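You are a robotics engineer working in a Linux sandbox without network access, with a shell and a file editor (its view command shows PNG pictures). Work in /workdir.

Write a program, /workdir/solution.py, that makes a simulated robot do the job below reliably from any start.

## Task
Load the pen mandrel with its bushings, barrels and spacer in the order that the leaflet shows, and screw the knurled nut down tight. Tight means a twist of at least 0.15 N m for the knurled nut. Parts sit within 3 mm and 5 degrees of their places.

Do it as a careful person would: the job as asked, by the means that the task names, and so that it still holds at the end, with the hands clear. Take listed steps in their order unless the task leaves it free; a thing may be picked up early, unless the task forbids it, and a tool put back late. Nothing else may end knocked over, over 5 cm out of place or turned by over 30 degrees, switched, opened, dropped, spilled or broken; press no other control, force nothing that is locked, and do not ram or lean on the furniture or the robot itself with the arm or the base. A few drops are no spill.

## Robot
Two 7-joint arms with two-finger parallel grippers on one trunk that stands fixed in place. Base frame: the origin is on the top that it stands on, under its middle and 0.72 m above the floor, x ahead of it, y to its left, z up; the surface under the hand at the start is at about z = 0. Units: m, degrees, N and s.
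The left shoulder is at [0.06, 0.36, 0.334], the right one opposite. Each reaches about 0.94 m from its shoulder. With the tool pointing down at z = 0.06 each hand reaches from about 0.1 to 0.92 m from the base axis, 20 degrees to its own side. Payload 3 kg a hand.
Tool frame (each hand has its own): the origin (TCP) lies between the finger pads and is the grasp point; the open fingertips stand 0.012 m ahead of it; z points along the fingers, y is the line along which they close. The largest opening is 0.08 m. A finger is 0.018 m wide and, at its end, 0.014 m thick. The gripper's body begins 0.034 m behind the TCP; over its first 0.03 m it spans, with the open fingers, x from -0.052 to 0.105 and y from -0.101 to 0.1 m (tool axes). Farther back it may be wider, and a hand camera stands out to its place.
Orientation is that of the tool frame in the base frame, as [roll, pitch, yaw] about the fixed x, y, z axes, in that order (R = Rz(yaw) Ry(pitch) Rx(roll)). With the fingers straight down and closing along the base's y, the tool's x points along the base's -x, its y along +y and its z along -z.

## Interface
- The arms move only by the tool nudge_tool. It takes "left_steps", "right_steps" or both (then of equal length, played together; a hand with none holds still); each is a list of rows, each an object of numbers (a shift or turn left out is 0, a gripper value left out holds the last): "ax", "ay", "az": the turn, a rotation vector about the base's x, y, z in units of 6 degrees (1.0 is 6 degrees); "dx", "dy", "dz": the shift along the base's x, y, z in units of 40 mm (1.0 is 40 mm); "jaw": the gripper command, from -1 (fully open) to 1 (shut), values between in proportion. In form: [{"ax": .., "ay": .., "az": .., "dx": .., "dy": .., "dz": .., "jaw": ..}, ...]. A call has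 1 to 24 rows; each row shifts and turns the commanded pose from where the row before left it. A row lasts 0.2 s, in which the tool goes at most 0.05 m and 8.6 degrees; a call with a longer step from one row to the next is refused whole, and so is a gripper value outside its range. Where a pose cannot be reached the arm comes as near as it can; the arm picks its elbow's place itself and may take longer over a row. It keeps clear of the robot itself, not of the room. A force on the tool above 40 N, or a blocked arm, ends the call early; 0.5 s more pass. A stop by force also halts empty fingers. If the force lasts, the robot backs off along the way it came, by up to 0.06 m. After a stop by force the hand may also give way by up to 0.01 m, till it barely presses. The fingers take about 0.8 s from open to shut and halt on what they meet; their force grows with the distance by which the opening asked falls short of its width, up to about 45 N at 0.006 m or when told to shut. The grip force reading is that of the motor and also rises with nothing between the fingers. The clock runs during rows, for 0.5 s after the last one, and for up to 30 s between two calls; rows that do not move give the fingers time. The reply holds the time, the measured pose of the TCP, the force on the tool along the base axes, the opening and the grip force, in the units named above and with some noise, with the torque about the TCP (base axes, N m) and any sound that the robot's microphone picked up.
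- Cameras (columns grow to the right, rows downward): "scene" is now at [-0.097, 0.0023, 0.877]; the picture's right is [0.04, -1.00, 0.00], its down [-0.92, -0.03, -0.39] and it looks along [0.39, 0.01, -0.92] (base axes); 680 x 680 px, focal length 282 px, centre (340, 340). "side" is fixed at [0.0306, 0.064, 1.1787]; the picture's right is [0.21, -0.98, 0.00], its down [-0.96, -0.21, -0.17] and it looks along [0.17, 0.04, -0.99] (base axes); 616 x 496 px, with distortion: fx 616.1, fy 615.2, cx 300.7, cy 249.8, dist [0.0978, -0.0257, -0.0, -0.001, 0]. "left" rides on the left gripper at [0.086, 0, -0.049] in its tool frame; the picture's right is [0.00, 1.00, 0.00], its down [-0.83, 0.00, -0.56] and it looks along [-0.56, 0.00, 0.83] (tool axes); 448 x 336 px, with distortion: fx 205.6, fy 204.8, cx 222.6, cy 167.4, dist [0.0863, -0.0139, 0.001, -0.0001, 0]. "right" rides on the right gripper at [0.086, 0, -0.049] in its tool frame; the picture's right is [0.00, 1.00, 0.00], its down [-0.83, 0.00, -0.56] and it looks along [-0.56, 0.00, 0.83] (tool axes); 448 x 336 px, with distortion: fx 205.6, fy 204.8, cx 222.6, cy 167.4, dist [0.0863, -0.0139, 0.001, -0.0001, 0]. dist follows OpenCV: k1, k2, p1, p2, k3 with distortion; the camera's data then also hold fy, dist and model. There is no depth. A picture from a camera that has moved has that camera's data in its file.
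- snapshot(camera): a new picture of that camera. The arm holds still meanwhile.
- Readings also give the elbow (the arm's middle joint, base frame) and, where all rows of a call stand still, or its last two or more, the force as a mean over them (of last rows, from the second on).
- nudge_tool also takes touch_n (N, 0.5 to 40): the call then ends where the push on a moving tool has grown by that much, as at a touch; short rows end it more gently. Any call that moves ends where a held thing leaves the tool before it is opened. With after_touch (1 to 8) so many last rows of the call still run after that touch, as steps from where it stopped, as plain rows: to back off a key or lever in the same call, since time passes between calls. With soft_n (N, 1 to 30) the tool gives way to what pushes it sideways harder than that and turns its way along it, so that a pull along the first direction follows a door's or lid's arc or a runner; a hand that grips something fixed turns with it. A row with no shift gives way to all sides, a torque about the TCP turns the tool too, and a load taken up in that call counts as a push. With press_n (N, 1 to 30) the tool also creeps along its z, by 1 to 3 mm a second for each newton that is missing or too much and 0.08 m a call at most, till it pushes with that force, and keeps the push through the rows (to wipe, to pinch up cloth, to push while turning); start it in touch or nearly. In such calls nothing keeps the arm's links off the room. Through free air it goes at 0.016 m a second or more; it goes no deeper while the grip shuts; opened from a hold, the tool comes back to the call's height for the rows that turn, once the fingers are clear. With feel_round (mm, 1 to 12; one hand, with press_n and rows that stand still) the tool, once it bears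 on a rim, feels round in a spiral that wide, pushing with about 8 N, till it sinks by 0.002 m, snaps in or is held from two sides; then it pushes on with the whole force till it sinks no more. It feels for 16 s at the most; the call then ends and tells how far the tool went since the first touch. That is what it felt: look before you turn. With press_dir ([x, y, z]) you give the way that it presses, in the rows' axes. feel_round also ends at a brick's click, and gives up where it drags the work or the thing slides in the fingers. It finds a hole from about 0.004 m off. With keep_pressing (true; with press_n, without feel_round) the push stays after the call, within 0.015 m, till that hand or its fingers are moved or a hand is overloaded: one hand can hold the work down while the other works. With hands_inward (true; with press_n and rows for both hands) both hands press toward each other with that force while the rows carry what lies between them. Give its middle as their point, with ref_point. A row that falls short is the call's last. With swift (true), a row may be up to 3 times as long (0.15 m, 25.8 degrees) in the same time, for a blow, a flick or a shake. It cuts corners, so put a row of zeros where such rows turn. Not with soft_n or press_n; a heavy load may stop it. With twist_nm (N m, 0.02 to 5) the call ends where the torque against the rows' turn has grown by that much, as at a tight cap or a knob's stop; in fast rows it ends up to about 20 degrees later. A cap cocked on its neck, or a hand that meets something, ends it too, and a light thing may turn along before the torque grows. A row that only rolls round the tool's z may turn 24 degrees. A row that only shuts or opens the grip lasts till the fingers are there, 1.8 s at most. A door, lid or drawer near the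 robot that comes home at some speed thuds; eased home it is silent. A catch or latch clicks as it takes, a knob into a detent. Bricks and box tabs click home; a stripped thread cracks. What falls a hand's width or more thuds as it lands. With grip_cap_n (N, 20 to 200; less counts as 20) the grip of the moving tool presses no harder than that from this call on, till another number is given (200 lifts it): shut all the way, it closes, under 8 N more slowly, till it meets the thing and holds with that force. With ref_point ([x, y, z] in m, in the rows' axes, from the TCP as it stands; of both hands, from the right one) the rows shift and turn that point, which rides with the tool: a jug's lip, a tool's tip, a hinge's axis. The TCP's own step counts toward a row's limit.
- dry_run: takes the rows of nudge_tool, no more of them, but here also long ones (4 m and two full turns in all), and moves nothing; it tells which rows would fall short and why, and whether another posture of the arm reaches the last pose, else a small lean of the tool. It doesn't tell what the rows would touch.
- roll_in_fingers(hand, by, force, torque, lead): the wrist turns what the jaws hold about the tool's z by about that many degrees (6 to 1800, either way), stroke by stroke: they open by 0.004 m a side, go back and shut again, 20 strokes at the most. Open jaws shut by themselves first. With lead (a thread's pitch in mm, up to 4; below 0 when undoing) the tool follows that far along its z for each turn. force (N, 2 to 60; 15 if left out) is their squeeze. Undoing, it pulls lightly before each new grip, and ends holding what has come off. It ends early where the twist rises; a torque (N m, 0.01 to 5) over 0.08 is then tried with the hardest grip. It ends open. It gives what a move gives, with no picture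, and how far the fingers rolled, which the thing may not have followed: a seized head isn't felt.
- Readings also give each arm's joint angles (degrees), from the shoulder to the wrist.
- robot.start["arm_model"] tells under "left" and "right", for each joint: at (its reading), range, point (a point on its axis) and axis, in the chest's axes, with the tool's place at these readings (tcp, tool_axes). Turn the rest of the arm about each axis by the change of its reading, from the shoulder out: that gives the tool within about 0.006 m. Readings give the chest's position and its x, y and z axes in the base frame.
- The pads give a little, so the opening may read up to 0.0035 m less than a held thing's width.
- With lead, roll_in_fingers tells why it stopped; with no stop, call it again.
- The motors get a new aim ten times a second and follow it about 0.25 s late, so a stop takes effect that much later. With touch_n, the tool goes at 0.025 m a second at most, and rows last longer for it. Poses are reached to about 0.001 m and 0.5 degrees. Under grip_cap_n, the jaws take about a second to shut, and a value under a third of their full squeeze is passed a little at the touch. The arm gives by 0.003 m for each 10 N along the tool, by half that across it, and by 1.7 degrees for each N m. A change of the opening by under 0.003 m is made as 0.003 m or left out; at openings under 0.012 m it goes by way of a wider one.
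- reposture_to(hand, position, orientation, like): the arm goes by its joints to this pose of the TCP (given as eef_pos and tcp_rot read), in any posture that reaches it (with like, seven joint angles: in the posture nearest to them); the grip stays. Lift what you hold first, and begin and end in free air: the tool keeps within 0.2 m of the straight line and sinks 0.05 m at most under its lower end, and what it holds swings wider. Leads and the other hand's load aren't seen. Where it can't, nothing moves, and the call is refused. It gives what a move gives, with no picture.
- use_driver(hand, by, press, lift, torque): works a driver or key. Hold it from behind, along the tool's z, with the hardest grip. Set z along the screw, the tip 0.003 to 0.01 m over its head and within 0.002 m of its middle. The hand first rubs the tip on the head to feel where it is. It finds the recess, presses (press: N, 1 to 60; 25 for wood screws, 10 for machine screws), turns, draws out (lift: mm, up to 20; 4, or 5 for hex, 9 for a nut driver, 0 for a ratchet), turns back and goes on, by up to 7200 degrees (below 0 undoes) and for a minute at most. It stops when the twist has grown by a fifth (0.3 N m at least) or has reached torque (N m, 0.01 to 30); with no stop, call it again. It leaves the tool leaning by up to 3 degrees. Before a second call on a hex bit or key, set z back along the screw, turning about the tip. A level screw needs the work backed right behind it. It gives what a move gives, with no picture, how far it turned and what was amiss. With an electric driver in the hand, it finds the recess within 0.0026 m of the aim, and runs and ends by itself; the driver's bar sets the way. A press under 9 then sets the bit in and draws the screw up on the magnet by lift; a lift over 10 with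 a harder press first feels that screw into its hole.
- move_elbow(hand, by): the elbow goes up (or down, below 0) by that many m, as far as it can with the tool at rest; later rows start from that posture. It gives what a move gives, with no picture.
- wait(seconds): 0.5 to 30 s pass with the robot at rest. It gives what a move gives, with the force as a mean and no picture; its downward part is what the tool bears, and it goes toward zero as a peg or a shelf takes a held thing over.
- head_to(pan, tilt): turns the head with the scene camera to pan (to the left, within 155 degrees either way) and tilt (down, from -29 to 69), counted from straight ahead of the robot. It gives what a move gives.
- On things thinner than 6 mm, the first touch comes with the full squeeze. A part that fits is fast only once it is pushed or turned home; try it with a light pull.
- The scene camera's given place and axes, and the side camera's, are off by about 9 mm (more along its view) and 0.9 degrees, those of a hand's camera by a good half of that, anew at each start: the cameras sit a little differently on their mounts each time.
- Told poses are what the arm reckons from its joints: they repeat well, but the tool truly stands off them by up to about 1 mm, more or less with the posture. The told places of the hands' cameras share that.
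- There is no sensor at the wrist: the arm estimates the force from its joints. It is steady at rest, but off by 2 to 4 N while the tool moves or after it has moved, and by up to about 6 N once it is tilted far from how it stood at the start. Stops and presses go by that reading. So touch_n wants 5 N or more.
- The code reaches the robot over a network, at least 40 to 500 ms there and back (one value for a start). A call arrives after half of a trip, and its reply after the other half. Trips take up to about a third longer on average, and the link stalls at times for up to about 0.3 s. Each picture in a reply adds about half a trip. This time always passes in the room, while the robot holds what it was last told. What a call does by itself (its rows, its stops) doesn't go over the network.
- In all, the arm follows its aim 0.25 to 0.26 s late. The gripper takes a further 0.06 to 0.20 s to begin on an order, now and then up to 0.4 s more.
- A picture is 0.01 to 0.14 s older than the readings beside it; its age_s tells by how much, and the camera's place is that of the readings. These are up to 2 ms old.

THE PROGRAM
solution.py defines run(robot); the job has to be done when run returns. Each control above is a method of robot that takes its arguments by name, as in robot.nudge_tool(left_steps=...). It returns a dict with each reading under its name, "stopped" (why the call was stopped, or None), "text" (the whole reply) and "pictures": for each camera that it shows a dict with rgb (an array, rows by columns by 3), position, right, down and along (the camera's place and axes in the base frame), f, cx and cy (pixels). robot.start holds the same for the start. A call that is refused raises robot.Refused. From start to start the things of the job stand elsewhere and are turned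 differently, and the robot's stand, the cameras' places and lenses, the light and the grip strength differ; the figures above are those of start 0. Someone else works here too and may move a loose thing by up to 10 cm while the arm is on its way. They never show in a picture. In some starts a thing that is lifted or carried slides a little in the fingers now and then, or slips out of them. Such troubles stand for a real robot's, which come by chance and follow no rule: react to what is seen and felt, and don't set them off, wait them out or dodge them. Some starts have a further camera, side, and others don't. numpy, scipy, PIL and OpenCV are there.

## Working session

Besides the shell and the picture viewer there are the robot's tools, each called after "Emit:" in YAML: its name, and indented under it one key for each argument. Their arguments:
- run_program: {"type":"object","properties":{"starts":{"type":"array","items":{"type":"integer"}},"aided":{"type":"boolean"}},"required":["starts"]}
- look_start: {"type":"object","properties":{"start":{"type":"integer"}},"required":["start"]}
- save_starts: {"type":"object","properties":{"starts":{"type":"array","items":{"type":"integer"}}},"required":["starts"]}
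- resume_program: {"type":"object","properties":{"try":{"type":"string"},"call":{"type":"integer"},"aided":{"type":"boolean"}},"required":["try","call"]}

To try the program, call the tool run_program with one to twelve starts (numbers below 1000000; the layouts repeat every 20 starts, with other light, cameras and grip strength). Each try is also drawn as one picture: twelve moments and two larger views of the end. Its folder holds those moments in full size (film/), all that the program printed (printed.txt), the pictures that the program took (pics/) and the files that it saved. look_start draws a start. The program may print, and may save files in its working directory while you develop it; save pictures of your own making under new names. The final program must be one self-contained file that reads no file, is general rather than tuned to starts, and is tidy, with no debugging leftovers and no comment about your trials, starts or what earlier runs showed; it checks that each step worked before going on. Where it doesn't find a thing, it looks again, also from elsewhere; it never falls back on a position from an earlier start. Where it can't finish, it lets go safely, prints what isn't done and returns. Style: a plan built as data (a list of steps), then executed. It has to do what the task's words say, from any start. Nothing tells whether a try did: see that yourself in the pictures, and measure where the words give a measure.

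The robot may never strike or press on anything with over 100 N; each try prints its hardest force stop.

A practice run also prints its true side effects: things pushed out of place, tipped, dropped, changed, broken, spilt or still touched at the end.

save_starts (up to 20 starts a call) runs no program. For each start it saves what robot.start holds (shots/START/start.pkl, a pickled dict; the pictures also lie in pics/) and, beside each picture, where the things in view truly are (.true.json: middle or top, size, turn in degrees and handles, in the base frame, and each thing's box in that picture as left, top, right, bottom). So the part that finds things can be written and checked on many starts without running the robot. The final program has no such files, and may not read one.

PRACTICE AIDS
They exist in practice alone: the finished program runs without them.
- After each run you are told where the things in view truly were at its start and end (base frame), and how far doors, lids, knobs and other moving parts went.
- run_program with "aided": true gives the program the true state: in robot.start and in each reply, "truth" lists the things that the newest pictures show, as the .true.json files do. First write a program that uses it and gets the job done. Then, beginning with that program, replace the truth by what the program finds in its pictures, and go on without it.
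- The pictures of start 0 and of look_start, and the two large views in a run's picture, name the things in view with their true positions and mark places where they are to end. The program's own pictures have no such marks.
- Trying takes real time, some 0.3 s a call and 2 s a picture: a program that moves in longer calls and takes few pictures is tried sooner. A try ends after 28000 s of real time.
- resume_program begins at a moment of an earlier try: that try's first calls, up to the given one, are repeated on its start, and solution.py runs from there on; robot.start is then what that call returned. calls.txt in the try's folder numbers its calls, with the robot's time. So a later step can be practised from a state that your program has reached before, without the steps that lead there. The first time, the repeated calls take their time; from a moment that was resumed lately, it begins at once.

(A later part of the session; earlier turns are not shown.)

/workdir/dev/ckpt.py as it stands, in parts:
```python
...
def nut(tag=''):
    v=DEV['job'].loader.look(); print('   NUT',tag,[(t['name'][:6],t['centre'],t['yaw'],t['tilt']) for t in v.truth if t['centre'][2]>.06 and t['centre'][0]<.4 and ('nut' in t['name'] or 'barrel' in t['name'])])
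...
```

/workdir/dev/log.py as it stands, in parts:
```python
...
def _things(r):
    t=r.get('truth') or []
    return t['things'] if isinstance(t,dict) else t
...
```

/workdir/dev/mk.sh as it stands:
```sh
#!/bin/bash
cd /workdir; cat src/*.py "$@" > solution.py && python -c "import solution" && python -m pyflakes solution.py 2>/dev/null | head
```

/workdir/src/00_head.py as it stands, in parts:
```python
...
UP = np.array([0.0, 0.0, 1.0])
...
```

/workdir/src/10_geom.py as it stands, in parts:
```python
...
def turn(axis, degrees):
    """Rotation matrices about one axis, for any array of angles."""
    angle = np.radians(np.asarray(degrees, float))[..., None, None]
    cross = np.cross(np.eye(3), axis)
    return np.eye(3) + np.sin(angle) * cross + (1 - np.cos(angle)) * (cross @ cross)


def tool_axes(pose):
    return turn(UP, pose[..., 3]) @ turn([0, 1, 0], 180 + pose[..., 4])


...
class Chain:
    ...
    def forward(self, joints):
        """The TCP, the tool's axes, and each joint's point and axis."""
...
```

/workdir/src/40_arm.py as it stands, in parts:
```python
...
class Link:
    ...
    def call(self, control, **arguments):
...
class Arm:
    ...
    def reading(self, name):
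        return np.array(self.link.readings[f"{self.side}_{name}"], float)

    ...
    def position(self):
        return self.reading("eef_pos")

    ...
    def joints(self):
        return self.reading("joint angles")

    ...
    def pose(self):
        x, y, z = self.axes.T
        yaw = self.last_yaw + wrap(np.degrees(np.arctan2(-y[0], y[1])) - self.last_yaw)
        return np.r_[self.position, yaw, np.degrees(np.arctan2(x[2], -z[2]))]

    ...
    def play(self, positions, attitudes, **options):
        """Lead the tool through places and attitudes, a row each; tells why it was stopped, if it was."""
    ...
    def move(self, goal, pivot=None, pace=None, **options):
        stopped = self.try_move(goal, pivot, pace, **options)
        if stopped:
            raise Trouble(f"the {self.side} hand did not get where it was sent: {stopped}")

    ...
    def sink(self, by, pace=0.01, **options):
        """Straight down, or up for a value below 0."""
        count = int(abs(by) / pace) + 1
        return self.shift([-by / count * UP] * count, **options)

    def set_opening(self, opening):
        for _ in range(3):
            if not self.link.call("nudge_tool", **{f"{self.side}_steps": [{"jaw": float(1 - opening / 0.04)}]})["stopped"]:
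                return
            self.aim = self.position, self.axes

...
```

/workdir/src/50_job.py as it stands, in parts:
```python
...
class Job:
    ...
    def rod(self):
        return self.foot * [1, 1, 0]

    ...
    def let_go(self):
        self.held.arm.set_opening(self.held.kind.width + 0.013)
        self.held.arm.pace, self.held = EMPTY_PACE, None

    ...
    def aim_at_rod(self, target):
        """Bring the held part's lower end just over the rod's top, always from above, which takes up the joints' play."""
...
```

Emit:
resume_program:
  try: "015_start13"
  call: 314
  aided: true

```text
start 13: the program ran to its end; ended at 727 s after 15 calls; force stops 0; side effects: none; picture: runs/018_start13/film.png
truly, at the start (base frame, m): steel bushing middle [0.262, 0.457, 0.007], turned 135.0 degrees; long walnut barrel middle [0.423, 0.139, 0.027], turned 69.0 degrees; brass bushing middle [0.298, 0.234, 0.006], turned 34.0 degrees; short maple barrel middle [0.336, 0.155, 0.021], turned -145.0 degrees; steel bushing middle [0.253, 0.029, 0.007], turned 59.0 degrees; mandrel spacer middle [0.158, 0.008, 0.006], turned -165.0 degrees; knurled nut middle [0.157, 0.119, 0.007], turned 16.0 degrees; oak turning square middle [0.655, 0.1, 0.62], turned -91.0 degrees; cedar turning square middle [0.655, 0.01, 0.62], turned -88.0 degrees; cherry turning square middle [0.655, 0.18, 0.62], turned -94.0 degrees; ash turning square middle [0.655, -0.07, 0.62], turned -85.0 degrees; pen mandrel leaflet middle [0.611, 0.08, 0.133], turned -93.0 degrees
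truly, at the end (base frame, m): steel bushing middle [0.25, 0.15, 0.161], turned -85.0 degrees; long walnut barrel middle [0.25, 0.15, 0.075], turned 89.0 degrees; brass bushing middle [0.25, 0.15, 0.107], turned 60.0 degrees; short maple barrel middle [0.25, 0.15, 0.133], turned 90.0 degrees; steel bushing middle [0.25, 0.15, 0.041], turned 68.0 degrees; mandrel spacer middle [0.25, 0.15, 0.174], turned 111.0 degrees; knurled nut middle [0.25, 0.15, 0.187], turned -154.0 degrees; pen mandrel leaflet middle [0.611, 0.08, 0.133], turned -93.0 degrees
95 0.1498 0.186 ] [  56.     9.9   13.8  127.5   -3.7   42.9 -117.4]
      HELD [0.25, 0.15, 0.193] -156.0 0 off model mm [ 0.5 -0.1  0. ]
   NUT down [('long w', [0.25, 0.15, 0.074], 89.0, 0), ('short ', [0.25, 0.15, 0.133], 90.0, 0), ('knurle', [0.25, 0.15, 0.193], -156.0, 0)]
    8 nudg r press_n=4 [250.3, 149.9, 198.6] [-180.0, -0.2, -170.3] F [1.1, -0.6, 3.8] Tz 0.06 w 0.0226 t 558.2 
      HELD [0.25, 0.15, 0.192] 24.0 0 off model mm [0.3 0.2 0.5]
   NUT turned [('long w', [0.25, 0.15, 0.074], 89.0, 0), ('short ', [0.25, 0.15, 0.133], 90.0, 0), ('knurle', [0.25, 0.15, 0.192], 24.0, 0)]
tip [0.2503 0.1499 0.1855] [ 67.4   9.8   2.1 127.4  -0.3  43.   60. ]
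   10 roll r by=1800 [250.5, 149.5, 195.5] [179.8, 0.2, 149.1] F [0.7, 1.5, -0.3] Tz 0.08 w 0.0359 t 618.1 fingers rolled: 940.0 | strokes: 6
      HELD [0.25, 0.15, 0.19] 164.0 0 off model mm [ 0.7  0.2 -0.6]
   NUT rolled [('long w', [0.25, 0.15, 0.074], 89.0, 0), ('short ', [0.25, 0.15, 0.133], 90.0, 0), ('knurle', [0.25, 0.15, 0.19], 164.0, 0)]
[ 52.8  10.4  16.8 127.7  -4.7  42.3 103.8]
{'stopped': None, 'clock': 618.1, 'fingers rolled': 940.0, 'strokes': 6}
   12 roll r by=1800 [249.9, 149.7, 191.2] [179.7, 0.3, 158.5] F [-0.8, 1.2, 1.5] Tz 0.09 w 0.0362 t 688.8 fingers rolled: 1070.0 | strokes: 7
      HELD [0.25, 0.15, 0.187] -151.0 0 off model mm [ 0.1  0.3 -1.9]
   NUT rolled [('long w', [0.25, 0.15, 0.075], 89.0, 0), ('short ', [0.25, 0.15, 0.133], 90.0, 0), ('knurle', [0.25, 0.15, 0.187], -151.0, 0)]
[ 48.7  11.2  21.1 127.9  -6.4  41.5  95.7]
{'stopped': None, 'clock': 688.8, 'fingers rolled': 1070.0, 'strokes': 7}
   14 roll r by=1800 [250.0, 149.8, 189.7] [-180.0, 0.0, -109.2] F [0.9, 0.1, -1.1] Tz 0.11 w 0.0367 t 727.0 fingers rolled: 267.0 | strokes: 4 | stopped: the twist at the wrist rose to the torque asked for
      HELD [0.25, 0.15, 0.187] -154.0 0 off model mm [-0.2  0.1 -3.4]
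   NUT rolled [('long w', [0.25, 0.15, 0.075], 89.0, 0), ('short ', [0.25, 0.15, 0.133], 90.0, 0), ('knurle', [0.25, 0.15, 0.187], -154.0, 0)]
[ 38.2  12.5  31.5 127.6  -9.7  42.    5.6]
{'stopped': 'the twist at the wrist rose to the torque asked for', 'clock': 727.0, 'fingers rolled': 267.0, 'strokes': 4}
[{'name': 'long walnut barrel', 'centre': [0.25, 0.15, 0.075], 'size': [0.021, 0.021, 0.053], 'yaw': 89.0, 'tilt': 0, 'foot_top_z': [0.048, 0.101]}, {'name': 'knurled nut', 'centre': [0.25, 0.15, 0.187], 'size': [0.024, 0.024, 0.014], 'yaw': -154.0, 'tilt': 0, 'foot_top_z': [0.18, 0.194]}]
real s 203
```

```bash
cd /workdir; tail -8 runs/018_start13/calls.txt | cut -c1-220; grep -c . runs/018_start13/calls.txt; cat > /tmp/body.py <<'EOF'
def body(job,arm,robot):
    job.held=None
    def tz(tag):
        r=job.link.call('wait',seconds=0.6); v=job.link.call('snapshot',camera='right')
        t=[x for x in _things(v) if 'nut' in x['name']]; b=[x['yaw'] for x in _things(v) if 'barrel' in x['name']]
        print('RES',tag,'yaw %.1f'%arm.pose[3],'Tz',r['right_torque'][2],'grip',r['right_finger_force'],'nut',t and (t[0]['yaw'],t[0]['centre'][2]),b)
    tz('open')
    arm.move(arm.pose+[0,0,0.002,90,0]); tz('back')
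    arm.move(arm.pose+[0,0,0,-10,0]); tz('fwd free')
    arm.set_opening(0); tz('shut')
    for i in range(10):
        job.link.call('nudge_tool',right_steps=[dict(az=-2/6),{}]); tz(i)
    for i in range(3):
        job.link.call('nudge_tool',right_steps=[dict(az=-5/6)]*2+[{}]); tz(i)
    arm.set_opening(0.036); tz('open')
EOF
python dev/ckpt.py 015_start13 /tmp/body.py
```

```text
322 558.2 s nudge_tool
323 558.4 s snapshot
324 618.1 s roll_in_fingers
325 618.3 s snapshot
326 688.8 s roll_in_fingers
327 688.9 s snapshot
328 727.0 s roll_in_fingers
329 727.2 s snapshot
329
```

Emit:
resume_program:
  try: "018_start13"
  call: 329
  aided: true

```text
start 13: the program ran to its end; ended at 776 s after 53 calls; force stops 0; side effects: none; picture: runs/019_start13/film.png
truly, at the start (base frame, m): steel bushing middle [0.262, 0.457, 0.007], turned 135.0 degrees; long walnut barrel middle [0.423, 0.139, 0.027], turned 69.0 degrees; brass bushing middle [0.298, 0.234, 0.006], turned 34.0 degrees; short maple barrel middle [0.336, 0.155, 0.021], turned -145.0 degrees; steel bushing middle [0.253, 0.029, 0.007], turned 59.0 degrees; mandrel spacer middle [0.158, 0.008, 0.006], turned -165.0 degrees; knurled nut middle [0.157, 0.119, 0.007], turned 16.0 degrees; oak turning square middle [0.655, 0.1, 0.62], turned -91.0 degrees; cedar turning square middle [0.655, 0.01, 0.62], turned -88.0 degrees; cherry turning square middle [0.655, 0.18, 0.62], turned -94.0 degrees; ash turning square middle [0.655, -0.07, 0.62], turned -85.0 degrees; pen mandrel leaflet middle [0.611, 0.08, 0.133], turned -93.0 degrees
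truly, at the end (base frame, m): steel bushing middle [0.25, 0.15, 0.161], turned -87.0 degrees; long walnut barrel middle [0.25, 0.15, 0.075], turned 88.0 degrees; brass bushing middle [0.25, 0.15, 0.107], turned 59.0 degrees; short maple barrel middle [0.25, 0.15, 0.133], turned 88.0 degrees; steel bushing middle [0.25, 0.15, 0.041], turned 68.0 degrees; mandrel spacer middle [0.25, 0.15, 0.174], turned 109.0 degrees; knurled nut middle [0.25, 0.15, 0.187], turned -170.0 degrees; pen mandrel leaflet middle [0.611, 0.08, 0.133], turned -93.0 degrees
 [1.3, -0.4, 0.8] Tz 0.08 w 0.0231 t 751.6 
RES 4 yaw 141.5 Tz 0.08 grip 43.9 nut (88.0, 0.075) [88.0, 89.0]
   27 nudg r [249.5, 150.2, 193.1] [180.0, 0.0, -40.4] F [1.6, -0.9, -0.2] Tz 0.1 w 0.0231 t 752.9 
   28 wait r [249.5, 150.2, 193.1] [180.0, 0.0, -40.5] F [1.4, -3.0, 1.3] Tz 0.02 w 0.0231 t 754.2 
RES 5 yaw 139.5 Tz 0.02 grip 43.8 nut (88.0, 0.075) [88.0, 89.0]
   30 nudg r [249.6, 150.2, 193.1] [180.0, -0.1, -42.5] F [-0.4, 2.1, -0.7] Tz 0.14 w 0.023 t 755.6 
   31 wait r [249.6, 150.2, 193.1] [179.9, 0.0, -42.7] F [-0.9, -1.1, 0.9] Tz 0.06 w 0.023 t 756.9 
RES 6 yaw 137.3 Tz 0.06 grip 43.6 nut (88.0, 0.075) [88.0, 89.0]
   33 nudg r [249.5, 150.2, 193.1] [180.0, -0.1, -44.5] F [2.3, 2.4, -0.4] Tz 0.16 w 0.023 t 758.2 
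   34 wait r [249.5, 150.2, 193.1] [179.9, 0.0, -44.7] F [2.2, 1.3, -0.3] Tz 0.1 w 0.023 t 759.4 
RES 7 yaw 135.3 Tz 0.1 grip 44.0 nut (88.0, 0.075) [88.0, 89.0]
   36 nudg r [249.5, 150.3, 193.1] [-180.0, 0.0, -46.7] F [3.1, 4.6, -0.2] Tz 0.07 w 0.023 t 760.7 
   37 wait r [249.5, 150.3, 193.1] [179.9, 0.0, -46.8] F [2.1, 1.9, 0.0] Tz -0.04 w 0.023 t 762.0 
RES 8 yaw 133.2 Tz -0.04 grip 43.7 nut (88.0, 0.075) [88.0, 89.0]
   39 nudg r [249.4, 150.4, 193.1] [-180.0, 0.0, -48.8] F [0.2, 0.9, 0.9] Tz 0.03 w 0.0228 t 763.3 
   40 wait r [249.5, 150.4, 193.1] [-180.0, 0.0, -48.9] F [0.1, 0.1, 1.8] Tz -0.11 w 0.0228 t 764.5 
RES 9 yaw 131.1 Tz -0.11 grip 43.7 nut (88.0, 0.075) [88.0, 89.0]
   42 nudg r [249.6, 150.3, 193.0] [179.9, 0.0, -58.2] F [1.1, 0.0, 1.0] Tz 0.25 w 0.0228 t 766.0 
   43 wait r [249.6, 150.4, 193.0] [-180.0, 0.0, -58.4] F [1.4, -0.6, 1.0] Tz 0.12 w 0.0228 t 767.3 
RES 0 yaw 121.6 Tz 0.12 grip 43.7 nut (88.0, 0.075) [88.0, 89.0]
   45 nudg r [249.4, 150.6, 193.1] [179.9, 0.0, -68.3] F [2.1, 1.0, -0.4] Tz 0.46 w 0.0228 t 768.8 
   46 wait r [249.4, 150.6, 193.1] [179.9, 0.0, -68.6] F [1.0, 0.3, 0.3] Tz 0.3 w 0.0228 t 770.0 
RES 1 yaw 111.4 Tz 0.3 grip 44.2 nut (88.0, 0.075) [88.0, 88.0]
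   48 nudg r [249.7, 150.0, 193.0] [-180.0, 0.1, -78.4] F [1.5, 1.1, 0.4] Tz 0.22 w 0.0231 t 771.5 
   49 wait r [249.7, 150.0, 193.0] [-180.0, 0.1, -78.5] F [0.3, -0.2, 1.4] Tz 0.27 w 0.0231 t 772.8 
RES 2 yaw 101.5 Tz 0.27 grip 44.0 nut (88.0, 0.075) [88.0, 88.0]
   51 nudg r [249.7, 149.9, 192.9] [180.0, 0.1, -79.0] F [1.8, -0.5, 0.4] Tz 0.09 w 0.036 t 774.0 
   52 wait r [249.7, 150.0, 193.0] [180.0, 0.1, -79.0] F [1.9, -0.5, 0.4] Tz 0.1 w 0.036 t 775.3 
RES open yaw 101.0 Tz 0.1 grip 0.1 nut (88.0, 0.075) [88.0, 88.0]
real s 90
```

```bash
cd /workdir; grep RES runs/019_start13/printed.txt | cut -c1-60; grep -n "^ *[0-9]* nudg" runs/019_start13/printed.txt | cut -c1-140 | head -12; ls runs/019_start13 runs/019_start13/pics | head -40; cat runs/019_start13/*.json 2>/dev/null | head -30
```

```text
RES open yaw 70.8 Tz 0.13 grip 0.1 nut (89.0, 0.075) [89.0, 
RES back yaw 161.0 Tz 0.11 grip 0.1 nut (89.0, 0.075) [89.0,
RES fwd free yaw 151.1 Tz 0.11 grip 0.0 nut (89.0, 0.075) [8
RES shut yaw 151.2 Tz 0.17 grip 44.5 nut (89.0, 0.075) [89.0
RES 0 yaw 149.4 Tz 0.26 grip 43.6 nut (89.0, 0.075) [89.0, 8
RES 1 yaw 147.5 Tz 0.26 grip 43.9 nut (89.0, 0.075) [89.0, 8
RES 2 yaw 145.4 Tz 0.16 grip 43.8 nut (88.0, 0.075) [88.0, 8
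RES 3 yaw 143.5 Tz 0.14 grip 43.9 nut (88.0, 0.075) [88.0, 8
RES 4 yaw 141.5 Tz 0.08 grip 43.9 nut (88.0, 0.075) [88.0, 8
RES 5 yaw 139.5 Tz 0.02 grip 43.8 nut (88.0, 0.075) [88.0, 8
RES 6 yaw 137.3 Tz 0.06 grip 43.6 nut (88.0, 0.075) [88.0, 8
RES 7 yaw 135.3 Tz 0.1 grip 44.0 nut (88.0, 0.075) [88.0, 89
RES 8 yaw 133.2 Tz -0.04 grip 43.7 nut (88.0, 0.075) [88.0, 
RES 9 yaw 131.1 Tz -0.11 grip 43.7 nut (88.0, 0.075) [88.0, 
RES 0 yaw 121.6 Tz 0.12 grip 43.7 nut (88.0, 0.075) [88.0, 8
RES 1 yaw 111.4 Tz 0.3 grip 44.2 nut (88.0, 0.075) [88.0, 88
RES 2 yaw 101.5 Tz 0.27 grip 44.0 nut (88.0, 0.075) [88.0, 8
RES open yaw 101.0 Tz 0.1 grip 0.1 nut (88.0, 0.075) [88.0, 
3:    3 nudg r [250.0, 150.2, 192.6] [-179.9, 0.0, -18.9] F [1.0, 0.7, -0.7] Tz 0.08 w 0.0367 t 732.2 
6:    6 nudg r [249.9, 150.2, 193.2] [-179.9, 0.0, -29.0] F [0.5, 1.2, -1.4] Tz 0.11 w 0.0367 t 735.0 
9:    9 nudg r [249.7, 150.0, 193.1] [180.0, 0.0, -28.9] F [1.0, 1.9, -1.4] Tz 0.15 w 0.023 t 737.5 
12:   12 nudg r [249.7, 150.0, 193.1] [180.0, 0.0, -30.4] F [2.0, 0.4, -0.5] Tz 0.38 w 0.023 t 740.2 
15:   15 nudg r [249.7, 150.0, 193.1] [180.0, 0.0, -32.2] F [0.6, -0.7, 0.1] Tz 0.33 w 0.023 t 742.7 
18:   18 nudg r [249.5, 150.1, 193.1] [-180.0, 0.0, -34.3] F [-0.2, -0.2, -0.2] Tz 0.22 w 0.0231 t 745.3 
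21:   21 nudg r [249.5, 150.2, 193.1] [180.0, 0.0, -36.2] F [1.5, 1.2, 0.1] Tz 0.2 w 0.0231 t 747.9 
24:   24 nudg r [249.5, 150.2, 193.1] [180.0, 0.0, -38.4] F [0.9, -1.3, 1.2] Tz 0.21 w 0.0231 t 750.4 
27:   27 nudg r [249.5, 150.2, 193.1] [180.0, 0.0, -40.4] F [1.6, -0.9, -0.2] Tz 0.1 w 0.0231 t 752.9 
30:   30 nudg r [249.6, 150.2, 193.1] [180.0, -0.1, -42.5] F [-0.4, 2.1, -0.7] Tz 0.14 w 0.023 t 755.6 
33:   33 nudg r [249.5, 150.2, 193.1] [180.0, -0.1, -44.5] F [2.3, 2.4, -0.4] Tz 0.16 w 0.023 t 758.2 
36:   36 nudg r [249.5, 150.3, 193.1] [-180.0, 0.0, -46.7] F [3.1, 4.6, -0.2] Tz 0.07 w 0.023 t 760.7 
runs/019_start13:
calls.txt
film
film.png
pics
printed.txt
solution.py
views.pkl

runs/019_start13/pics:
376_right.json
376_right.png
378_right.json
378_right.png
381_right.json
381_right.png
384_right.json
384_right.png
387_right.json
387_right.png
390_right.json
390_right.png
393_right.json
393_right.png
396_right.json
396_right.png
399_right.json
399_right.png
402_right.json
402_right.png
405_right.json
405_right.png
408_right.json
408_right.png
411_right.json
411_right.png
414_right.json
414_right.png
417_right.json
417_right.png
```

View /workdir/runs/019_start13/film.png

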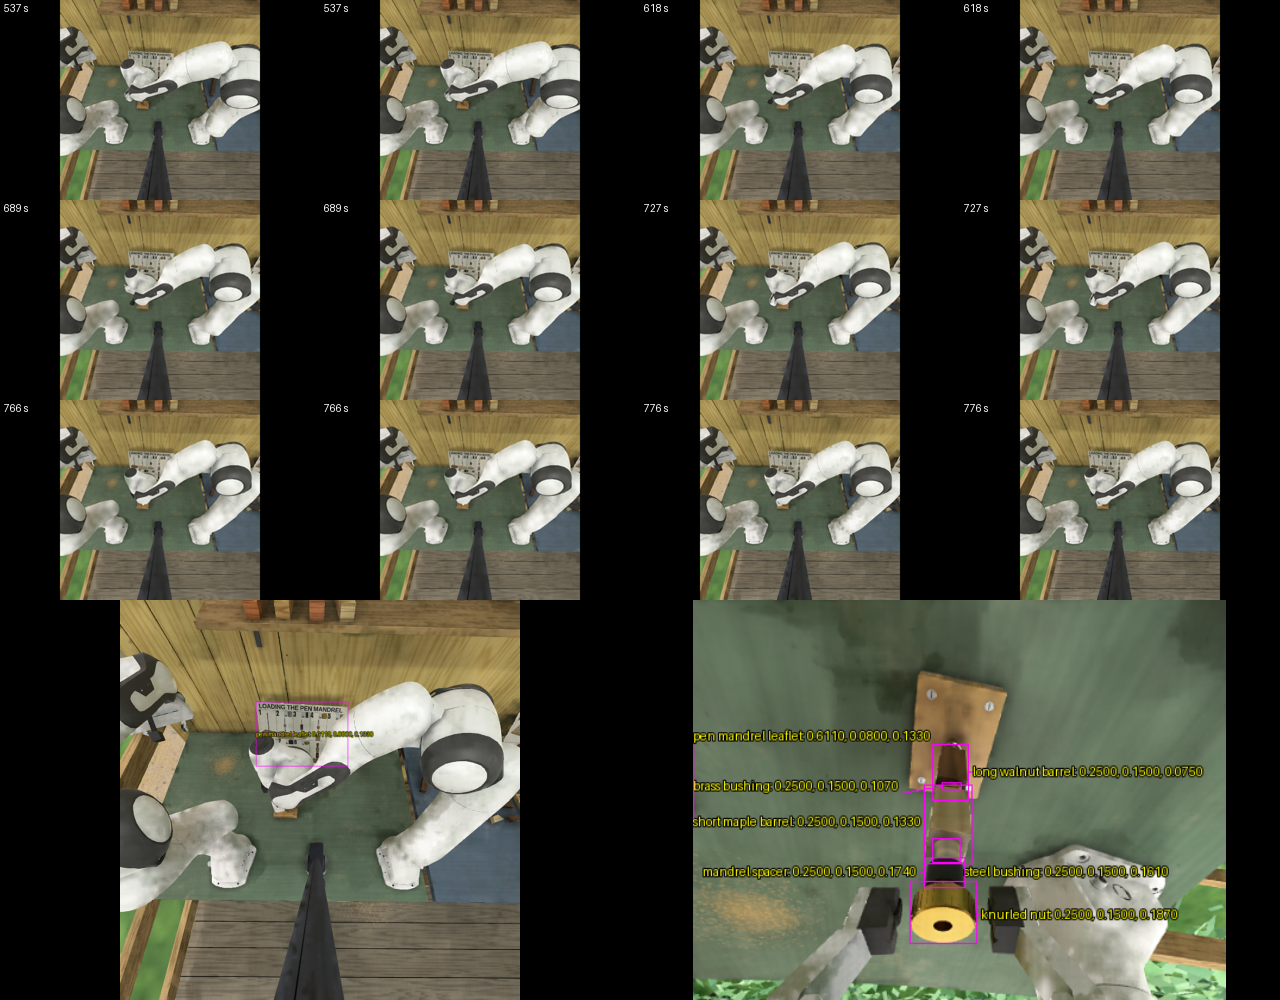

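```bash
cd /workdir; cat > /tmp/body.py <<'EOF'
def body(job,arm,robot):
    job.held=None
    def tz(tag,r):
        a=r['right_torque']; r=job.link.call('wait',seconds=0.6); v=job.link.call('snapshot',camera='right')
        t=[x for x in _things(v) if 'knurl' in x['name']]
        print('RES',tag,'yaw %.1f'%arm.pose[3],'Tz',a[2],r['right_torque'][2],'w',r['right_gripper_width'],'nut',t and (t[0]['yaw'],t[0]['tilt']))
    arm.move(arm.pose+[0,0,0.000,90,0])
    for i in range(8):
        tz('free',job.link.call('nudge_tool',right_steps=[dict(az=-8/6),{}]))
    arm.move(arm.pose+[0,0,0.000,74,0]); arm.move(arm.pose+[0,0,0,-10,0])
    arm.set_opening(0); tz('shut',job.link.readings)
    for i in range(16):
        tz(i,job.link.call('nudge_tool',right_steps=[dict(az=-4/6),{}]))
    arm.set_opening(0.036); tz('open',job.link.readings)
    print('.'*1500)
EOF
python dev/ckpt.py 015_start13 /tmp/body.py
```

```text
(no output)
```

Emit:
resume_program:
  try: "018_start13"
  call: 329
  aided: true

```text
start 13: the program crashed; ended at 751 s after 26 calls; force stops 0; side effects: none; picture: runs/020_start13/film.png
truly, at the start (base frame, m): steel bushing middle [0.262, 0.457, 0.007], turned 135.0 degrees; long walnut barrel middle [0.423, 0.139, 0.027], turned 69.0 degrees; brass bushing middle [0.298, 0.234, 0.006], turned 34.0 degrees; short maple barrel middle [0.336, 0.155, 0.021], turned -145.0 degrees; steel bushing middle [0.253, 0.029, 0.007], turned 59.0 degrees; mandrel spacer middle [0.158, 0.008, 0.006], turned -165.0 degrees; knurled nut middle [0.157, 0.119, 0.007], turned 16.0 degrees; oak turning square middle [0.655, 0.1, 0.62], turned -91.0 degrees; cedar turning square middle [0.655, 0.01, 0.62], turned -88.0 degrees; cherry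 turning square middle [0.655, 0.18, 0.62], turned -94.0 degrees; ash turning square middle [0.655, -0.07, 0.62], turned -85.0 degrees; pen mandrel leaflet middle [0.611, 0.08, 0.133], turned -93.0 degrees
truly, at the end (base frame, m): steel bushing middle [0.25, 0.15, 0.161], turned -85.0 degrees; long walnut barrel middle [0.25, 0.15, 0.075], turned 89.0 degrees; brass bushing middle [0.25, 0.15, 0.107], turned 60.0 degrees; short maple barrel middle [0.25, 0.15, 0.133], turned 90.0 degrees; steel bushing middle [0.25, 0.15, 0.041], turned 68.0 degrees; mandrel spacer middle [0.25, 0.15, 0.174], turned 111.0 degrees; knurled nut middle [0.25, 0.15, 0.187], turned -154.0 degrees; pen mandrel leaflet middle [0.611, 0.08, 0.133], turned -93.0 degrees
0367 t 745.8 
RES free yaw 113.0 Tz 0.04 0.03 w 0.0367 nut (-154.0, 0)
   20 nudg r [249.9, 149.9, 189.6] [-180.0, 0.0, -75.2] F [2.3, 0.1, -0.2] Tz -0.01 w 0.0367 t 747.1 
   21 wait r [250.1, 149.8, 189.6] [-180.0, 0.0, -75.2] F [2.5, 0.3, -0.1] Tz -0.01 w 0.0367 t 748.3 
RES free yaw 104.8 Tz -0.01 -0.01 w 0.0367 nut (-154.0, 0)
   23 nudg r [250.2, 149.7, 189.4] [180.0, -0.1, -83.0] F [2.2, 0.7, 0.2] Tz 0.08 w 0.0367 t 749.6 
   24 wait r [250.1, 149.8, 189.4] [180.0, 0.0, -82.9] F [2.0, 0.7, 0.4] Tz 0.07 w 0.0367 t 750.9 
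RES free yaw 97.1 Tz 0.08 0.07 w 0.0367 nut (-154.0, 0)
real s 14
Traceback (most recent call last):
  File "solution.py", line 763, in call
    reply = getattr(self.robot, control)(**arguments)
Refused: row 1 steps farther than a row can; nothing moved

The above exception was the direct cause of the following exception:

Traceback (most recent call last):
  File "solution.py", line 1536, in run
    try: _run(robot)
         ~~~~^^^^^^^
  File "solution.py", line 1551, in _run
    body(job,arm,robot)
    ~~~~^^^^^^^^^^^^^^^
  File "solution.py", line 1563, in body
    arm.move(arm.pose+[0,0,0.000,74,0]); arm.move(arm.pose+[0,0,0,-10,0])
    ~~~~~~~~^^^^^^^^^^^^^^^^^^^^^^^^^^^
  File "solution.py", line 855, in move
    stopped = self.try_move(goal, pivot, pace, **options)
  File "solution.py", line 852, in try_move
    return self.play(poses[:, :3], tool_axes(poses), **options)
           ~~~~~~~~~^^^^^^^^^^^^^^^^^^^^^^^^^^^^^^^^^^^^^^^^^^^
  File "solution.py", line 838, in play
    stopped = self.link.call("nudge_tool", **{f"{self.side}_steps": rows + [{}]}, **options)["stopped"]
              ~~~~~~~~~~~~~~^^^^^^^^^^^^^^^^^^^^^^^^^^^^^^^^^^^^^^^^^^^^^^^^^^^^^^^^^^^^^^^^
  File "solution.py", line 1506, in call
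    r=_call(self,control,**a); h=a.get('hand') or ('left' if 'left_steps' in a else 'right'); DEV['n']+=1; DEV['last']=r
  File "solution.py", line 765, in call
    raise Trouble(f"{control} was refused: {refusal}") from refusal
<run_path>.Trouble: nudge_tool was refused: row 1 steps farther than a row can; nothing moved
```

```bash
cd /workdir; grep RES runs/020_start13/printed.txt
```

```text
RES free yaw 153.1 Tz 0.06 0.05 w 0.0367 nut (-154.0, 0)
RES free yaw 145.0 Tz -0.03 -0.03 w 0.0367 nut (-154.0, 0)
RES free yaw 136.9 Tz 0.0 0.01 w 0.0367 nut (-154.0, 0)
RES free yaw 129.2 Tz -0.01 -0.02 w 0.0367 nut (-154.0, 0)
RES free yaw 121.0 Tz -0.04 -0.05 w 0.0367 nut (-154.0, 0)
RES free yaw 113.0 Tz 0.04 0.03 w 0.0367 nut (-154.0, 0)
RES free yaw 104.8 Tz -0.01 -0.01 w 0.0367 nut (-154.0, 0)
RES free yaw 97.1 Tz 0.08 0.07 w 0.0367 nut (-154.0, 0)
```

```bash
cd /workdir; cat > /tmp/body.py <<'EOF'
def body(job,arm,robot):
    job.held=None
    def tz(tag):
        a=job.link.readings['right_torque']; r=job.link.call('wait',seconds=0.6); v=job.link.call('snapshot',camera='right')
        t=[x for x in _things(v) if 'knurl' in x['name']]
        print('RES',tag,'yaw %.1f'%arm.pose[3],'Tz',a[2],r['right_torque'][2],'w',r['right_gripper_width'],'nut',t and (t[0]['yaw'],t[0]['tilt']))
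    arm.move(arm.pose+[0,0,0.000,100,0]); arm.move(arm.pose+[0,0,0,-10,0])
    arm.set_opening(0); tz('shut')
    for i in range(24):
        arm.play(arm.aim[0][None],(turn(UP,-4)@arm.aim[1])[None]); tz(i)
    arm.set_opening(0.036); tz('open')
    print('.'*1500)
EOF
python dev/ckpt.py 015_start13 /tmp/body.py
```

```text
(no output)
```

Emit:
resume_program:
  try: "018_start13"
  call: 329
  aided: true

```text
start 13: the program ran to its end; ended at 801 s after 80 calls; force stops 0; side effects: none; picture: runs/021_start13/film.png
truly, at the start (base frame, m): steel bushing middle [0.262, 0.457, 0.007], turned 135.0 degrees; long walnut barrel middle [0.423, 0.139, 0.027], turned 69.0 degrees; brass bushing middle [0.298, 0.234, 0.006], turned 34.0 degrees; short maple barrel middle [0.336, 0.155, 0.021], turned -145.0 degrees; steel bushing middle [0.253, 0.029, 0.007], turned 59.0 degrees; mandrel spacer middle [0.158, 0.008, 0.006], turned -165.0 degrees; knurled nut middle [0.157, 0.119, 0.007], turned 16.0 degrees; oak turning square middle [0.655, 0.1, 0.62], turned -91.0 degrees; cedar turning square middle [0.655, 0.01, 0.62], turned -88.0 degrees; cherry turning square middle [0.655, 0.18, 0.62], turned -94.0 degrees; ash turning square middle [0.655, -0.07, 0.62], turned -85.0 degrees; pen mandrel leaflet middle [0.611, 0.08, 0.133], turned -93.0 degrees
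truly, at the end (base frame, m): steel bushing middle [0.25, 0.15, 0.161], turned -88.0 degrees; long walnut barrel middle [0.25, 0.15, 0.075], turned 87.0 degrees; brass bushing middle [0.25, 0.15, 0.107], turned 58.0 degrees; short maple barrel middle [0.25, 0.15, 0.133], turned 87.0 degrees; steel bushing middle [0.25, 0.15, 0.041], turned 67.0 degrees; mandrel spacer middle [0.25, 0.15, 0.174], turned 108.0 degrees; knurled nut middle [0.25, 0.15, 0.187], turned -174.0 degrees; pen mandrel leaflet middle [0.611, 0.08, 0.133], turned -93.0 degrees
9.8] [-180.0, 0.0, -106.1] F [1.9, -1.5, 0.8] Tz 0.33 w 0.0228 t 790.7 
   70 wait r [249.9, 150.2, 189.8] [180.0, 0.0, -106.3] F [2.1, -0.7, 0.9] Tz 0.17 w 0.0228 t 791.9 
RES 21 yaw 73.7 Tz 0.33 0.17 w 0.0228 nut (-173.0, 0)
   72 nudg r [249.9, 150.2, 189.8] [-180.0, 0.0, -110.2] F [1.7, 0.5, 1.3] Tz 0.3 w 0.023 t 793.2 
   73 wait r [249.9, 150.2, 189.8] [-180.0, 0.0, -110.3] F [0.7, -0.1, 1.2] Tz 0.35 w 0.023 t 794.5 
RES 22 yaw 69.7 Tz 0.3 0.35 w 0.023 nut (-174.0, 0)
   75 nudg r [249.9, 150.0, 189.8] [-180.0, 0.0, -114.2] F [4.3, 0.6, 0.4] Tz 0.23 w 0.023 t 795.8 
   76 wait r [249.8, 150.0, 189.8] [-180.0, 0.0, -114.4] F [3.5, 0.8, 0.6] Tz 0.31 w 0.023 t 797.1 
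RES 23 yaw 65.6 Tz 0.23 0.31 w 0.023 nut (-174.0, 0)
   78 nudg r [250.1, 150.0, 188.6] [-180.0, 0.0, -114.4] F [0.5, -0.4, 0.2] Tz 0.05 w 0.0359 t 799.6 
   79 wait r [250.1, 150.0, 188.6] [180.0, 0.0, -114.9] F [1.6, 1.3, 0.9] Tz 0.1 w 0.0359 t 800.9 
RES open yaw 65.1 Tz 0.05 0.1 w 0.0359 nut (-174.0, 0)
............................................................................................................................................................................................................................................................................................................................................................................................................................................................................................................................................................................................................................................................................................................................................................................................................................................................................................................................................................................................................................................................................................................................................................................................................................................................................................................................................................................................................................................................................................................................................................
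real s 150
```

```bash
cd /workdir; grep RES runs/021_start13/printed.txt
```

```text
RES shut yaw 161.4 Tz 0.09 0.08 w 0.0224 nut (-154.0, 0)
RES 0 yaw 157.5 Tz 0.35 0.23 w 0.0224 nut (-156.0, 0)
RES 1 yaw 153.4 Tz 0.31 0.11 w 0.0224 nut (-159.0, 0)
RES 2 yaw 149.4 Tz 0.36 0.14 w 0.0226 nut (-163.0, 0)
RES 3 yaw 145.7 Tz 0.36 0.2 w 0.0226 nut (-166.0, 0)
RES 4 yaw 141.7 Tz 0.46 0.24 w 0.0226 nut (-168.0, 0)
RES 5 yaw 137.6 Tz 0.33 0.2 w 0.0228 nut (-169.0, 0)
RES 6 yaw 133.6 Tz 0.4 0.27 w 0.023 nut (-169.0, 0)
RES 7 yaw 129.6 Tz 0.28 0.17 w 0.023 nut (-170.0, 0)
RES 8 yaw 125.5 Tz 0.22 0.14 w 0.023 nut (-170.0, 0)
RES 9 yaw 121.1 Tz 0.09 -0.03 w 0.0226 nut (-170.0, 0)
RES 10 yaw 117.4 Tz 0.21 0.06 w 0.0224 nut (-170.0, 0)
RES 11 yaw 113.5 Tz 0.26 0.01 w 0.0224 nut (-170.0, 0)
RES 12 yaw 109.8 Tz 0.36 0.19 w 0.0226 nut (-171.0, 0)
RES 13 yaw 105.6 Tz 0.29 0.11 w 0.0228 nut (-171.0, 0)
RES 14 yaw 101.6 Tz 0.41 0.3 w 0.023 nut (-172.0, 0)
RES 15 yaw 97.5 Tz 0.35 0.13 w 0.023 nut (-172.0, 0)
RES 16 yaw 93.4 Tz 0.17 0.07 w 0.023 nut (-172.0, 0)
RES 17 yaw 89.4 Tz 0.17 0.1 w 0.0226 nut (-172.0, 0)
RES 18 yaw 85.4 Tz 0.26 0.24 w 0.0224 nut (-172.0, 0)
RES 19 yaw 81.7 Tz 0.24 0.19 w 0.0224 nut (-172.0, 0)
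RES 20 yaw 77.7 Tz 0.3 0.12 w 0.0226 nut (-173.0, 0)
RES 21 yaw 73.7 Tz 0.33 0.17 w 0.0228 nut (-173.0, 0)
RES 22 yaw 69.7 Tz 0.3 0.35 w 0.023 nut (-174.0, 0)
RES 23 yaw 65.6 Tz 0.23 0.31 w 0.023 nut (-174.0, 0)
RES open yaw 65.1 Tz 0.05 0.1 w 0.0359 nut (-174.0, 0)
```

```bash
cd /workdir; cat > /tmp/body.py <<'EOF'
STROKE=-35.0*np.arange(1,8)
def stroke(job,arm,centre):
    start=arm.pose; start[:3]=arm.aim[0]; start[4]=0
    pivot=start[:3]+tool_axes(start)@centre; tw=[]
    for a in STROKE:
        p=start+[0,0,0,a,0]; p[:3]=pivot-tool_axes(p)@centre
        arm.move(p); tw.append(arm.reading('torque')[2])
    print('RES twists',np.array(tw),'mean %.2f'%np.mean(tw),arm.joints); return np.array(tw)
def body(job,arm,robot):
    sense=np.sign(arm.chain.forward(arm.joints)[3][6,2])
    yaw=arm.pose[3]+sense*(arm.chain.limits[6].mean()-arm.joints[6])-STROKE[-1]/2
    for offset in ((0.0025,0),(0,0.0015),(0,0)):
        arm.move(np.r_[arm.position[:2],max(arm.position[2],0.21),yaw,0]); print('RES wound',arm.joints)
        job.aim_at_rod(job.rod+np.r_[offset,0])
        arm.sink(0.012,pace=0.002,touch_n=8); print('RES tip',job.held.tip,arm.reading('contact_force')); nut('down')
        arm.sink(0.0012); print('RES tip',job.held.tip,arm.reading('contact_force'))
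        stroke(job,arm,job.held.centre); nut('turned'); z=arm.position[2]; print('RES tip',job.held.tip,arm.reading('contact_force'))
        print('RES stop',arm.sink(-0.004)); rise=arm.position[2]-z; print('RES rise',rise,arm.reading('contact_force')); nut('pulled')
        if rise<0.0015: break
    job.let_go()
    for i in range(10):
        arm.move(np.r_[job.rod[:2],0.195,yaw,0]); arm.set_opening(0)
        tw=stroke(job,arm,np.zeros(3)); arm.set_opening(0.037); nut(i)
        if i>6 and tw.mean()>.25: break
    print('.'*1500)
EOF
python dev/ckpt.py 015_start13 /tmp/body.py
```

```text
(no output)
```

Emit:
resume_program:
  try: "015_start13"
  call: 314
  aided: true

```text
start 13: the program crashed; ended at 569 s after 14 calls; force stops 0; side effects: pm nut is still touched; picture: runs/022_start13/film.png
truly, at the start (base frame, m): steel bushing middle [0.262, 0.457, 0.007], turned 135.0 degrees; long walnut barrel middle [0.423, 0.139, 0.027], turned 69.0 degrees; brass bushing middle [0.298, 0.234, 0.006], turned 34.0 degrees; short maple barrel middle [0.336, 0.155, 0.021], turned -145.0 degrees; steel bushing middle [0.253, 0.029, 0.007], turned 59.0 degrees; mandrel spacer middle [0.158, 0.008, 0.006], turned -165.0 degrees; knurled nut middle [0.157, 0.119, 0.007], turned 16.0 degrees; oak turning square middle [0.655, 0.1, 0.62], turned -91.0 degrees; cedar turning square middle [0.655, 0.01, 0.62], turned -88.0 degrees; cherry turning square middle [0.655, 0.18, 0.62], turned -94.0 degrees; ash turning square middle [0.655, -0.07, 0.62], turned -85.0 degrees; pen mandrel leaflet middle [0.611, 0.08, 0.133], turned -93.0 degrees
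truly, at the end (base frame, m): steel bushing middle [0.25, 0.15, 0.161], turned -85.0 degrees; long walnut barrel middle [0.25, 0.15, 0.074], turned 89.0 degrees; brass bushing middle [0.25, 0.15, 0.107], turned 60.0 degrees; short maple barrel middle [0.25, 0.15, 0.133], turned 90.0 degrees; steel bushing middle [0.25, 0.15, 0.041], turned 69.0 degrees; mandrel spacer middle [0.25, 0.15, 0.174], turned 111.0 degrees; knurled nut middle [0.25, 0.15, 0.192], turned 78.0 degrees; pen mandrel leaflet middle [0.611, 0.08, 0.133], turned -93.0 degrees
  4 nudg r aim_at_rod touch_n=12 [252.2, 150.3, 204.9] [179.9, -0.2, 57.7] F [0.3, 1.0, -0.9] Tz 0.08 w 0.0226 t 550.3 
    5 nudg r aim_at_rod touch_n=12 [252.3, 149.2, 205.3] [179.9, -0.2, 57.7] F [0.3, 0.5, 0.1] Tz 0.11 w 0.0226 t 552.8 
    6 nudg r aim_at_rod touch_n=12 [252.4, 149.8, 204.9] [179.9, -0.2, 57.7] F [1.3, 0.8, -0.5] Tz 0.08 w 0.0226 t 555.2 
    7 nudg r touch_n=8 [252.4, 150.3, 201.3] [180.0, -0.2, 57.7] F [0.9, 1.0, 1.3] Tz 0.09 w 0.0226 t 556.9 stopped in row 5 (right hand): the force on the tool changed by as much as was asked; the commanded pose now lies on the row's line, as far along as the tool got
RES tip [0.2524 0.1503 0.1882] [0.9 1.  1.3]
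      HELD [0.252, 0.15, 0.195] -107.0 0 off model mm [-0.5 -0.2  0.2]
   NUT down [('long w', [0.25, 0.15, 0.074], 89.0, 0), ('short ', [0.25, 0.15, 0.133], 90.0, 0), ('knurle', [0.252, 0.15, 0.195], -107.0, 0)]
    9 nudg r [252.4, 150.3, 201.3] [180.0, -0.2, 57.7] F [0.8, -0.1, 3.5] Tz 0.1 w 0.0226 t 558.3 
RES tip [0.2524 0.1503 0.1882] [ 0.8 -0.1  3.5]
   10 nudg r [251.7, 150.5, 199.9] [-179.9, 0.2, 23.1] F [-0.6, 4.7, 0.2] Tz 0.01 w 0.0224 t 560.4 
   11 nudg r [251.7, 149.3, 199.7] [-180.0, 0.2, -12.0] F [-1.5, -3.8, 1.9] Tz 0.13 w 0.0224 t 562.5 
   12 nudg r [251.1, 148.5, 199.7] [179.9, 0.1, -47.0] F [-4.3, -6.2, 1.0] Tz 0.05 w 0.0224 t 564.5 
   13 nudg r [250.3, 148.0, 199.7] [179.9, -0.1, -82.0] F [-3.9, -8.3, 1.3] Tz 0.08 w 0.0224 t 566.5 
   14 nudg r [248.9, 148.2, 199.5] [180.0, 0.0, -116.7] F [-6.4, -6.2, 0.8] Tz 0.1 w 0.0224 t 568.6 
real s 33
Traceback (most recent call last):
  File "solution.py", line 1536, in run
    try: _run(robot)
         ~~~~^^^^^^^
  File "solution.py", line 1551, in _run
    body(job,arm,robot)
    ~~~~^^^^^^^^^^^^^^^
  File "solution.py", line 1570, in body
    stroke(job,arm,job.held.centre); nut('turned'); z=arm.position[2]; print('RES tip',job.held.tip,arm.reading('contact_force'))
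    ~~~~~~^^^^^^^^^^^^^^^^^^^^^^^^^
  File "solution.py", line 1560, in stroke
    arm.move(p); tw.append(arm.reading('torque')[2])
    ~~~~~~~~^^^
  File "solution.py", line 857, in move
    raise Trouble(f"the {self.side} hand did not get where it was sent: {stopped}")
<run_path>.Trouble: the right hand did not get where it was sent: it fell short
```

```bash
cd /workdir; grep -E "RES|NUT|stopped|heard" runs/022_start13/printed.txt | sed -e "s/'long w', \[0.25, 0.15, //; s/'short ', \[0.25, 0.15, //" | cut -c1-200
```

```text
RES wound [  48.3    4.8   21.5  125.1   -2.4   50.3 -166.4]
    7 nudg r touch_n=8 [252.4, 150.3, 201.3] [180.0, -0.2, 57.7] F [0.9, 1.0, 1.3] Tz 0.09 w 0.0226 t 556.9 stopped in row 5 (right hand): the force on the tool changed by as much as was asked; the co
RES tip [0.2524 0.1503 0.1882] [0.9 1.  1.3]
   NUT down [(0.074], 89.0, 0), (0.133], 90.0, 0), ('knurle', [0.252, 0.15, 0.195], -107.0, 0)]
RES tip [0.2524 0.1503 0.1882] [ 0.8 -0.1  3.5]
    stroke(job,arm,job.held.centre); nut('turned'); z=arm.position[2]; print('RES tip',job.held.tip,arm.reading('contact_force'))
    raise Trouble(f"the {self.side} hand did not get where it was sent: {stopped}")
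```

```bash
cd /workdir; sed -i 's/for offset in ((0.0025,0),(0,0.0015),(0,0)):/for offset in ((0,0),):/' /tmp/body.py; python dev/ckpt.py 015_start0 /tmp/body.py
```

```text
(no output)
```

Emit:
resume_program:
  try: "015_start0"
  call: 356
  aided: true

```text
start 0: the program crashed; ended at 695 s after 21 calls; force stops 0; side effects: none; picture: runs/023_start0/film.png
truly, at the start (base frame, m): steel bushing middle [0.161, 0.152, 0.007], turned -148.0 degrees; long walnut barrel middle [0.128, -0.167, 0.027], turned 45.0 degrees; brass bushing middle [0.317, 0.338, 0.006], turned -6.0 degrees; short maple barrel middle [0.124, 0.26, 0.021], turned -130.0 degrees; steel bushing middle [0.334, 0.101, 0.007], turned -31.0 degrees; mandrel spacer middle [0.325, -0.069, 0.006], turned 131.0 degrees; knurled nut middle [0.174, -0.065, 0.007], turned -161.0 degrees; ash turning square middle [0.655, -0.07, 0.62], turned -85.0 degrees
truly, at the end (base frame, m): steel bushing middle [0.25, 0.15, 0.041], turned 142.0 degrees; long walnut barrel middle [0.25, 0.15, 0.074], turned -91.0 degrees; brass bushing middle [0.25, 0.15, 0.107], turned -61.0 degrees; short maple barrel middle [0.25, 0.15, 0.133], turned -89.0 degrees; steel bushing middle [0.25, 0.15, 0.161], turned 14.0 degrees; mandrel spacer middle [0.25, 0.15, 0.174], turned 166.0 degrees; knurled nut middle [0.25, 0.15, 0.192], turned 66.0 degrees; pen mandrel leaflet middle [0.594, 0.052, 0.133], turned -93.0 degrees
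9 
RES tip [0.2506 0.1516 0.1867] [-0.9  2.1  1.5]
   10 nudg r [250.8, 150.8, 199.1] [-179.9, 0.1, 22.0] F [-2.1, 4.3, 0.9] Tz 0.12 w 0.0226 t 674.9 
   11 nudg r [250.9, 150.2, 198.9] [-179.9, 0.1, -13.2] F [-0.1, 1.4, 2.7] Tz 0.15 w 0.0226 t 676.9 
   12 nudg r [250.6, 149.7, 198.8] [-179.9, 0.2, -48.4] F [-1.7, -3.3, 4.3] Tz 0.16 w 0.0226 t 679.0 
   13 nudg r [249.8, 149.5, 198.9] [-180.0, 0.0, -83.4] F [-0.1, -2.9, 3.3] Tz -0.01 w 0.0226 t 681.0 
   14 nudg r [249.5, 149.8, 198.7] [-180.0, -0.1, -118.3] F [-5.5, -3.7, 1.6] Tz 0.02 w 0.0226 t 683.0 
   15 nudg r [249.1, 150.2, 198.6] [180.0, -0.1, -153.1] F [-4.9, -4.7, 1.0] Tz 0.02 w 0.0226 t 685.0 
   16 nudg r [248.9, 150.5, 198.7] [180.0, -0.1, 172.0] F [-7.4, 0.8, 1.4] Tz 0.07 w 0.0226 t 687.0 
RES twists [ 0.12  0.15  0.16 -0.01  0.02  0.02  0.07] mean 0.08 [ 76.5   9.9  -6.9 127.4   1.9  42.8  76.3]
      HELD [0.25, 0.15, 0.192] 66.0 0 off model mm [-1.5 -0.3  1.2]
   NUT turned [('long w', [0.25, 0.15, 0.074], -91.0, 180), ('short ', [0.25, 0.15, 0.133], -89.0, 0), ('knurle', [0.25, 0.15, 0.192], 66.0, 0)]
RES tip [0.2486 0.1505 0.1862] [-7.4  0.8  1.4]
   18 nudg r [248.9, 150.5, 198.7] [180.0, -0.1, 172.0] F [-6.2, 4.3, -7.3] Tz 0.07 w 0.0226 t 688.2 
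RES stop it fell short
RES rise 0.0 [-6.2  4.3 -7.3]
      HELD [0.25, 0.15, 0.192] 66.0 0 off model mm [-1.5 -0.3  1.2]
   NUT pulled [('long w', [0.25, 0.15, 0.074], -91.0, 180), ('short ', [0.25, 0.15, 0.133], -89.0, 0), ('knurle', [0.25, 0.15, 0.192], 66.0, 0)]
   20 nudg r let_go [248.9, 150.5, 198.7] [180.0, -0.1, 171.9] F [0.8, 1.7, -0.1] Tz 0.05 w 0.0366 t 689.8 
   21 nudg r [253.5, 150.4, 200.1] [-179.8, 0.0, -38.6] F [0.8, 0.2, -1.0] Tz 0.03 w 0.0366 t 695.0 
real s 43
Traceback (most recent call last):
  File "solution.py", line 1536, in run
    try: _run(robot)
         ~~~~^^^^^^^
  File "solution.py", line 1551, in _run
    body(job,arm,robot)
    ~~~~^^^^^^^^^^^^^^^
  File "solution.py", line 1575, in body
    arm.move(np.r_[job.rod[:2],0.195,yaw,0]); arm.set_opening(0)
    ~~~~~~~~^^^^^^^^^^^^^^^^^^^^^^^^^^^^^^^^
  File "solution.py", line 857, in move
    raise Trouble(f"the {self.side} hand did not get where it was sent: {stopped}")
<run_path>.Trouble: the right hand did not get where it was sent: it fell short
```

```bash
cd /workdir; grep -E "RES|NUT|stopped|heard" runs/023_start0/printed.txt | sed -e "s/'long w', \[0.25, 0.15, //; s/'short ', \[0.25, 0.15, //" | cut -c1-200
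```

```text
RES wound [  58.9    4.9   10.8  124.6   -1.2   50.7 -166.2]
    7 nudg r touch_n=8 [250.5, 151.3, 199.2] [-180.0, 0.1, 56.6] F [2.0, 3.5, -1.1] Tz 0.1 w 0.0226 t 671.7 stopped in row 5 (right hand): the force on the tool changed by as much as was asked; the co
RES tip [0.2506 0.1516 0.1867] [ 2.   3.5 -1.1]
   NUT down [(0.074], -91.0, 180), (0.133], -89.0, 0), ('knurle', [0.25, 0.15, 0.193], -49.0, 0)]
RES tip [0.2506 0.1516 0.1867] [-0.9  2.1  1.5]
RES twists [ 0.12  0.15  0.16 -0.01  0.02  0.02  0.07] mean 0.08 [ 76.5   9.9  -6.9 127.4   1.9  42.8  76.3]
   NUT turned [(0.074], -91.0, 180), (0.133], -89.0, 0), ('knurle', [0.25, 0.15, 0.192], 66.0, 0)]
RES tip [0.2486 0.1505 0.1862] [-7.4  0.8  1.4]
RES stop it fell short
RES rise 0.0 [-6.2  4.3 -7.3]
   NUT pulled [(0.074], -91.0, 180), (0.133], -89.0, 0), ('knurle', [0.25, 0.15, 0.192], 66.0, 0)]
    raise Trouble(f"the {self.side} hand did not get where it was sent: {stopped}")
```

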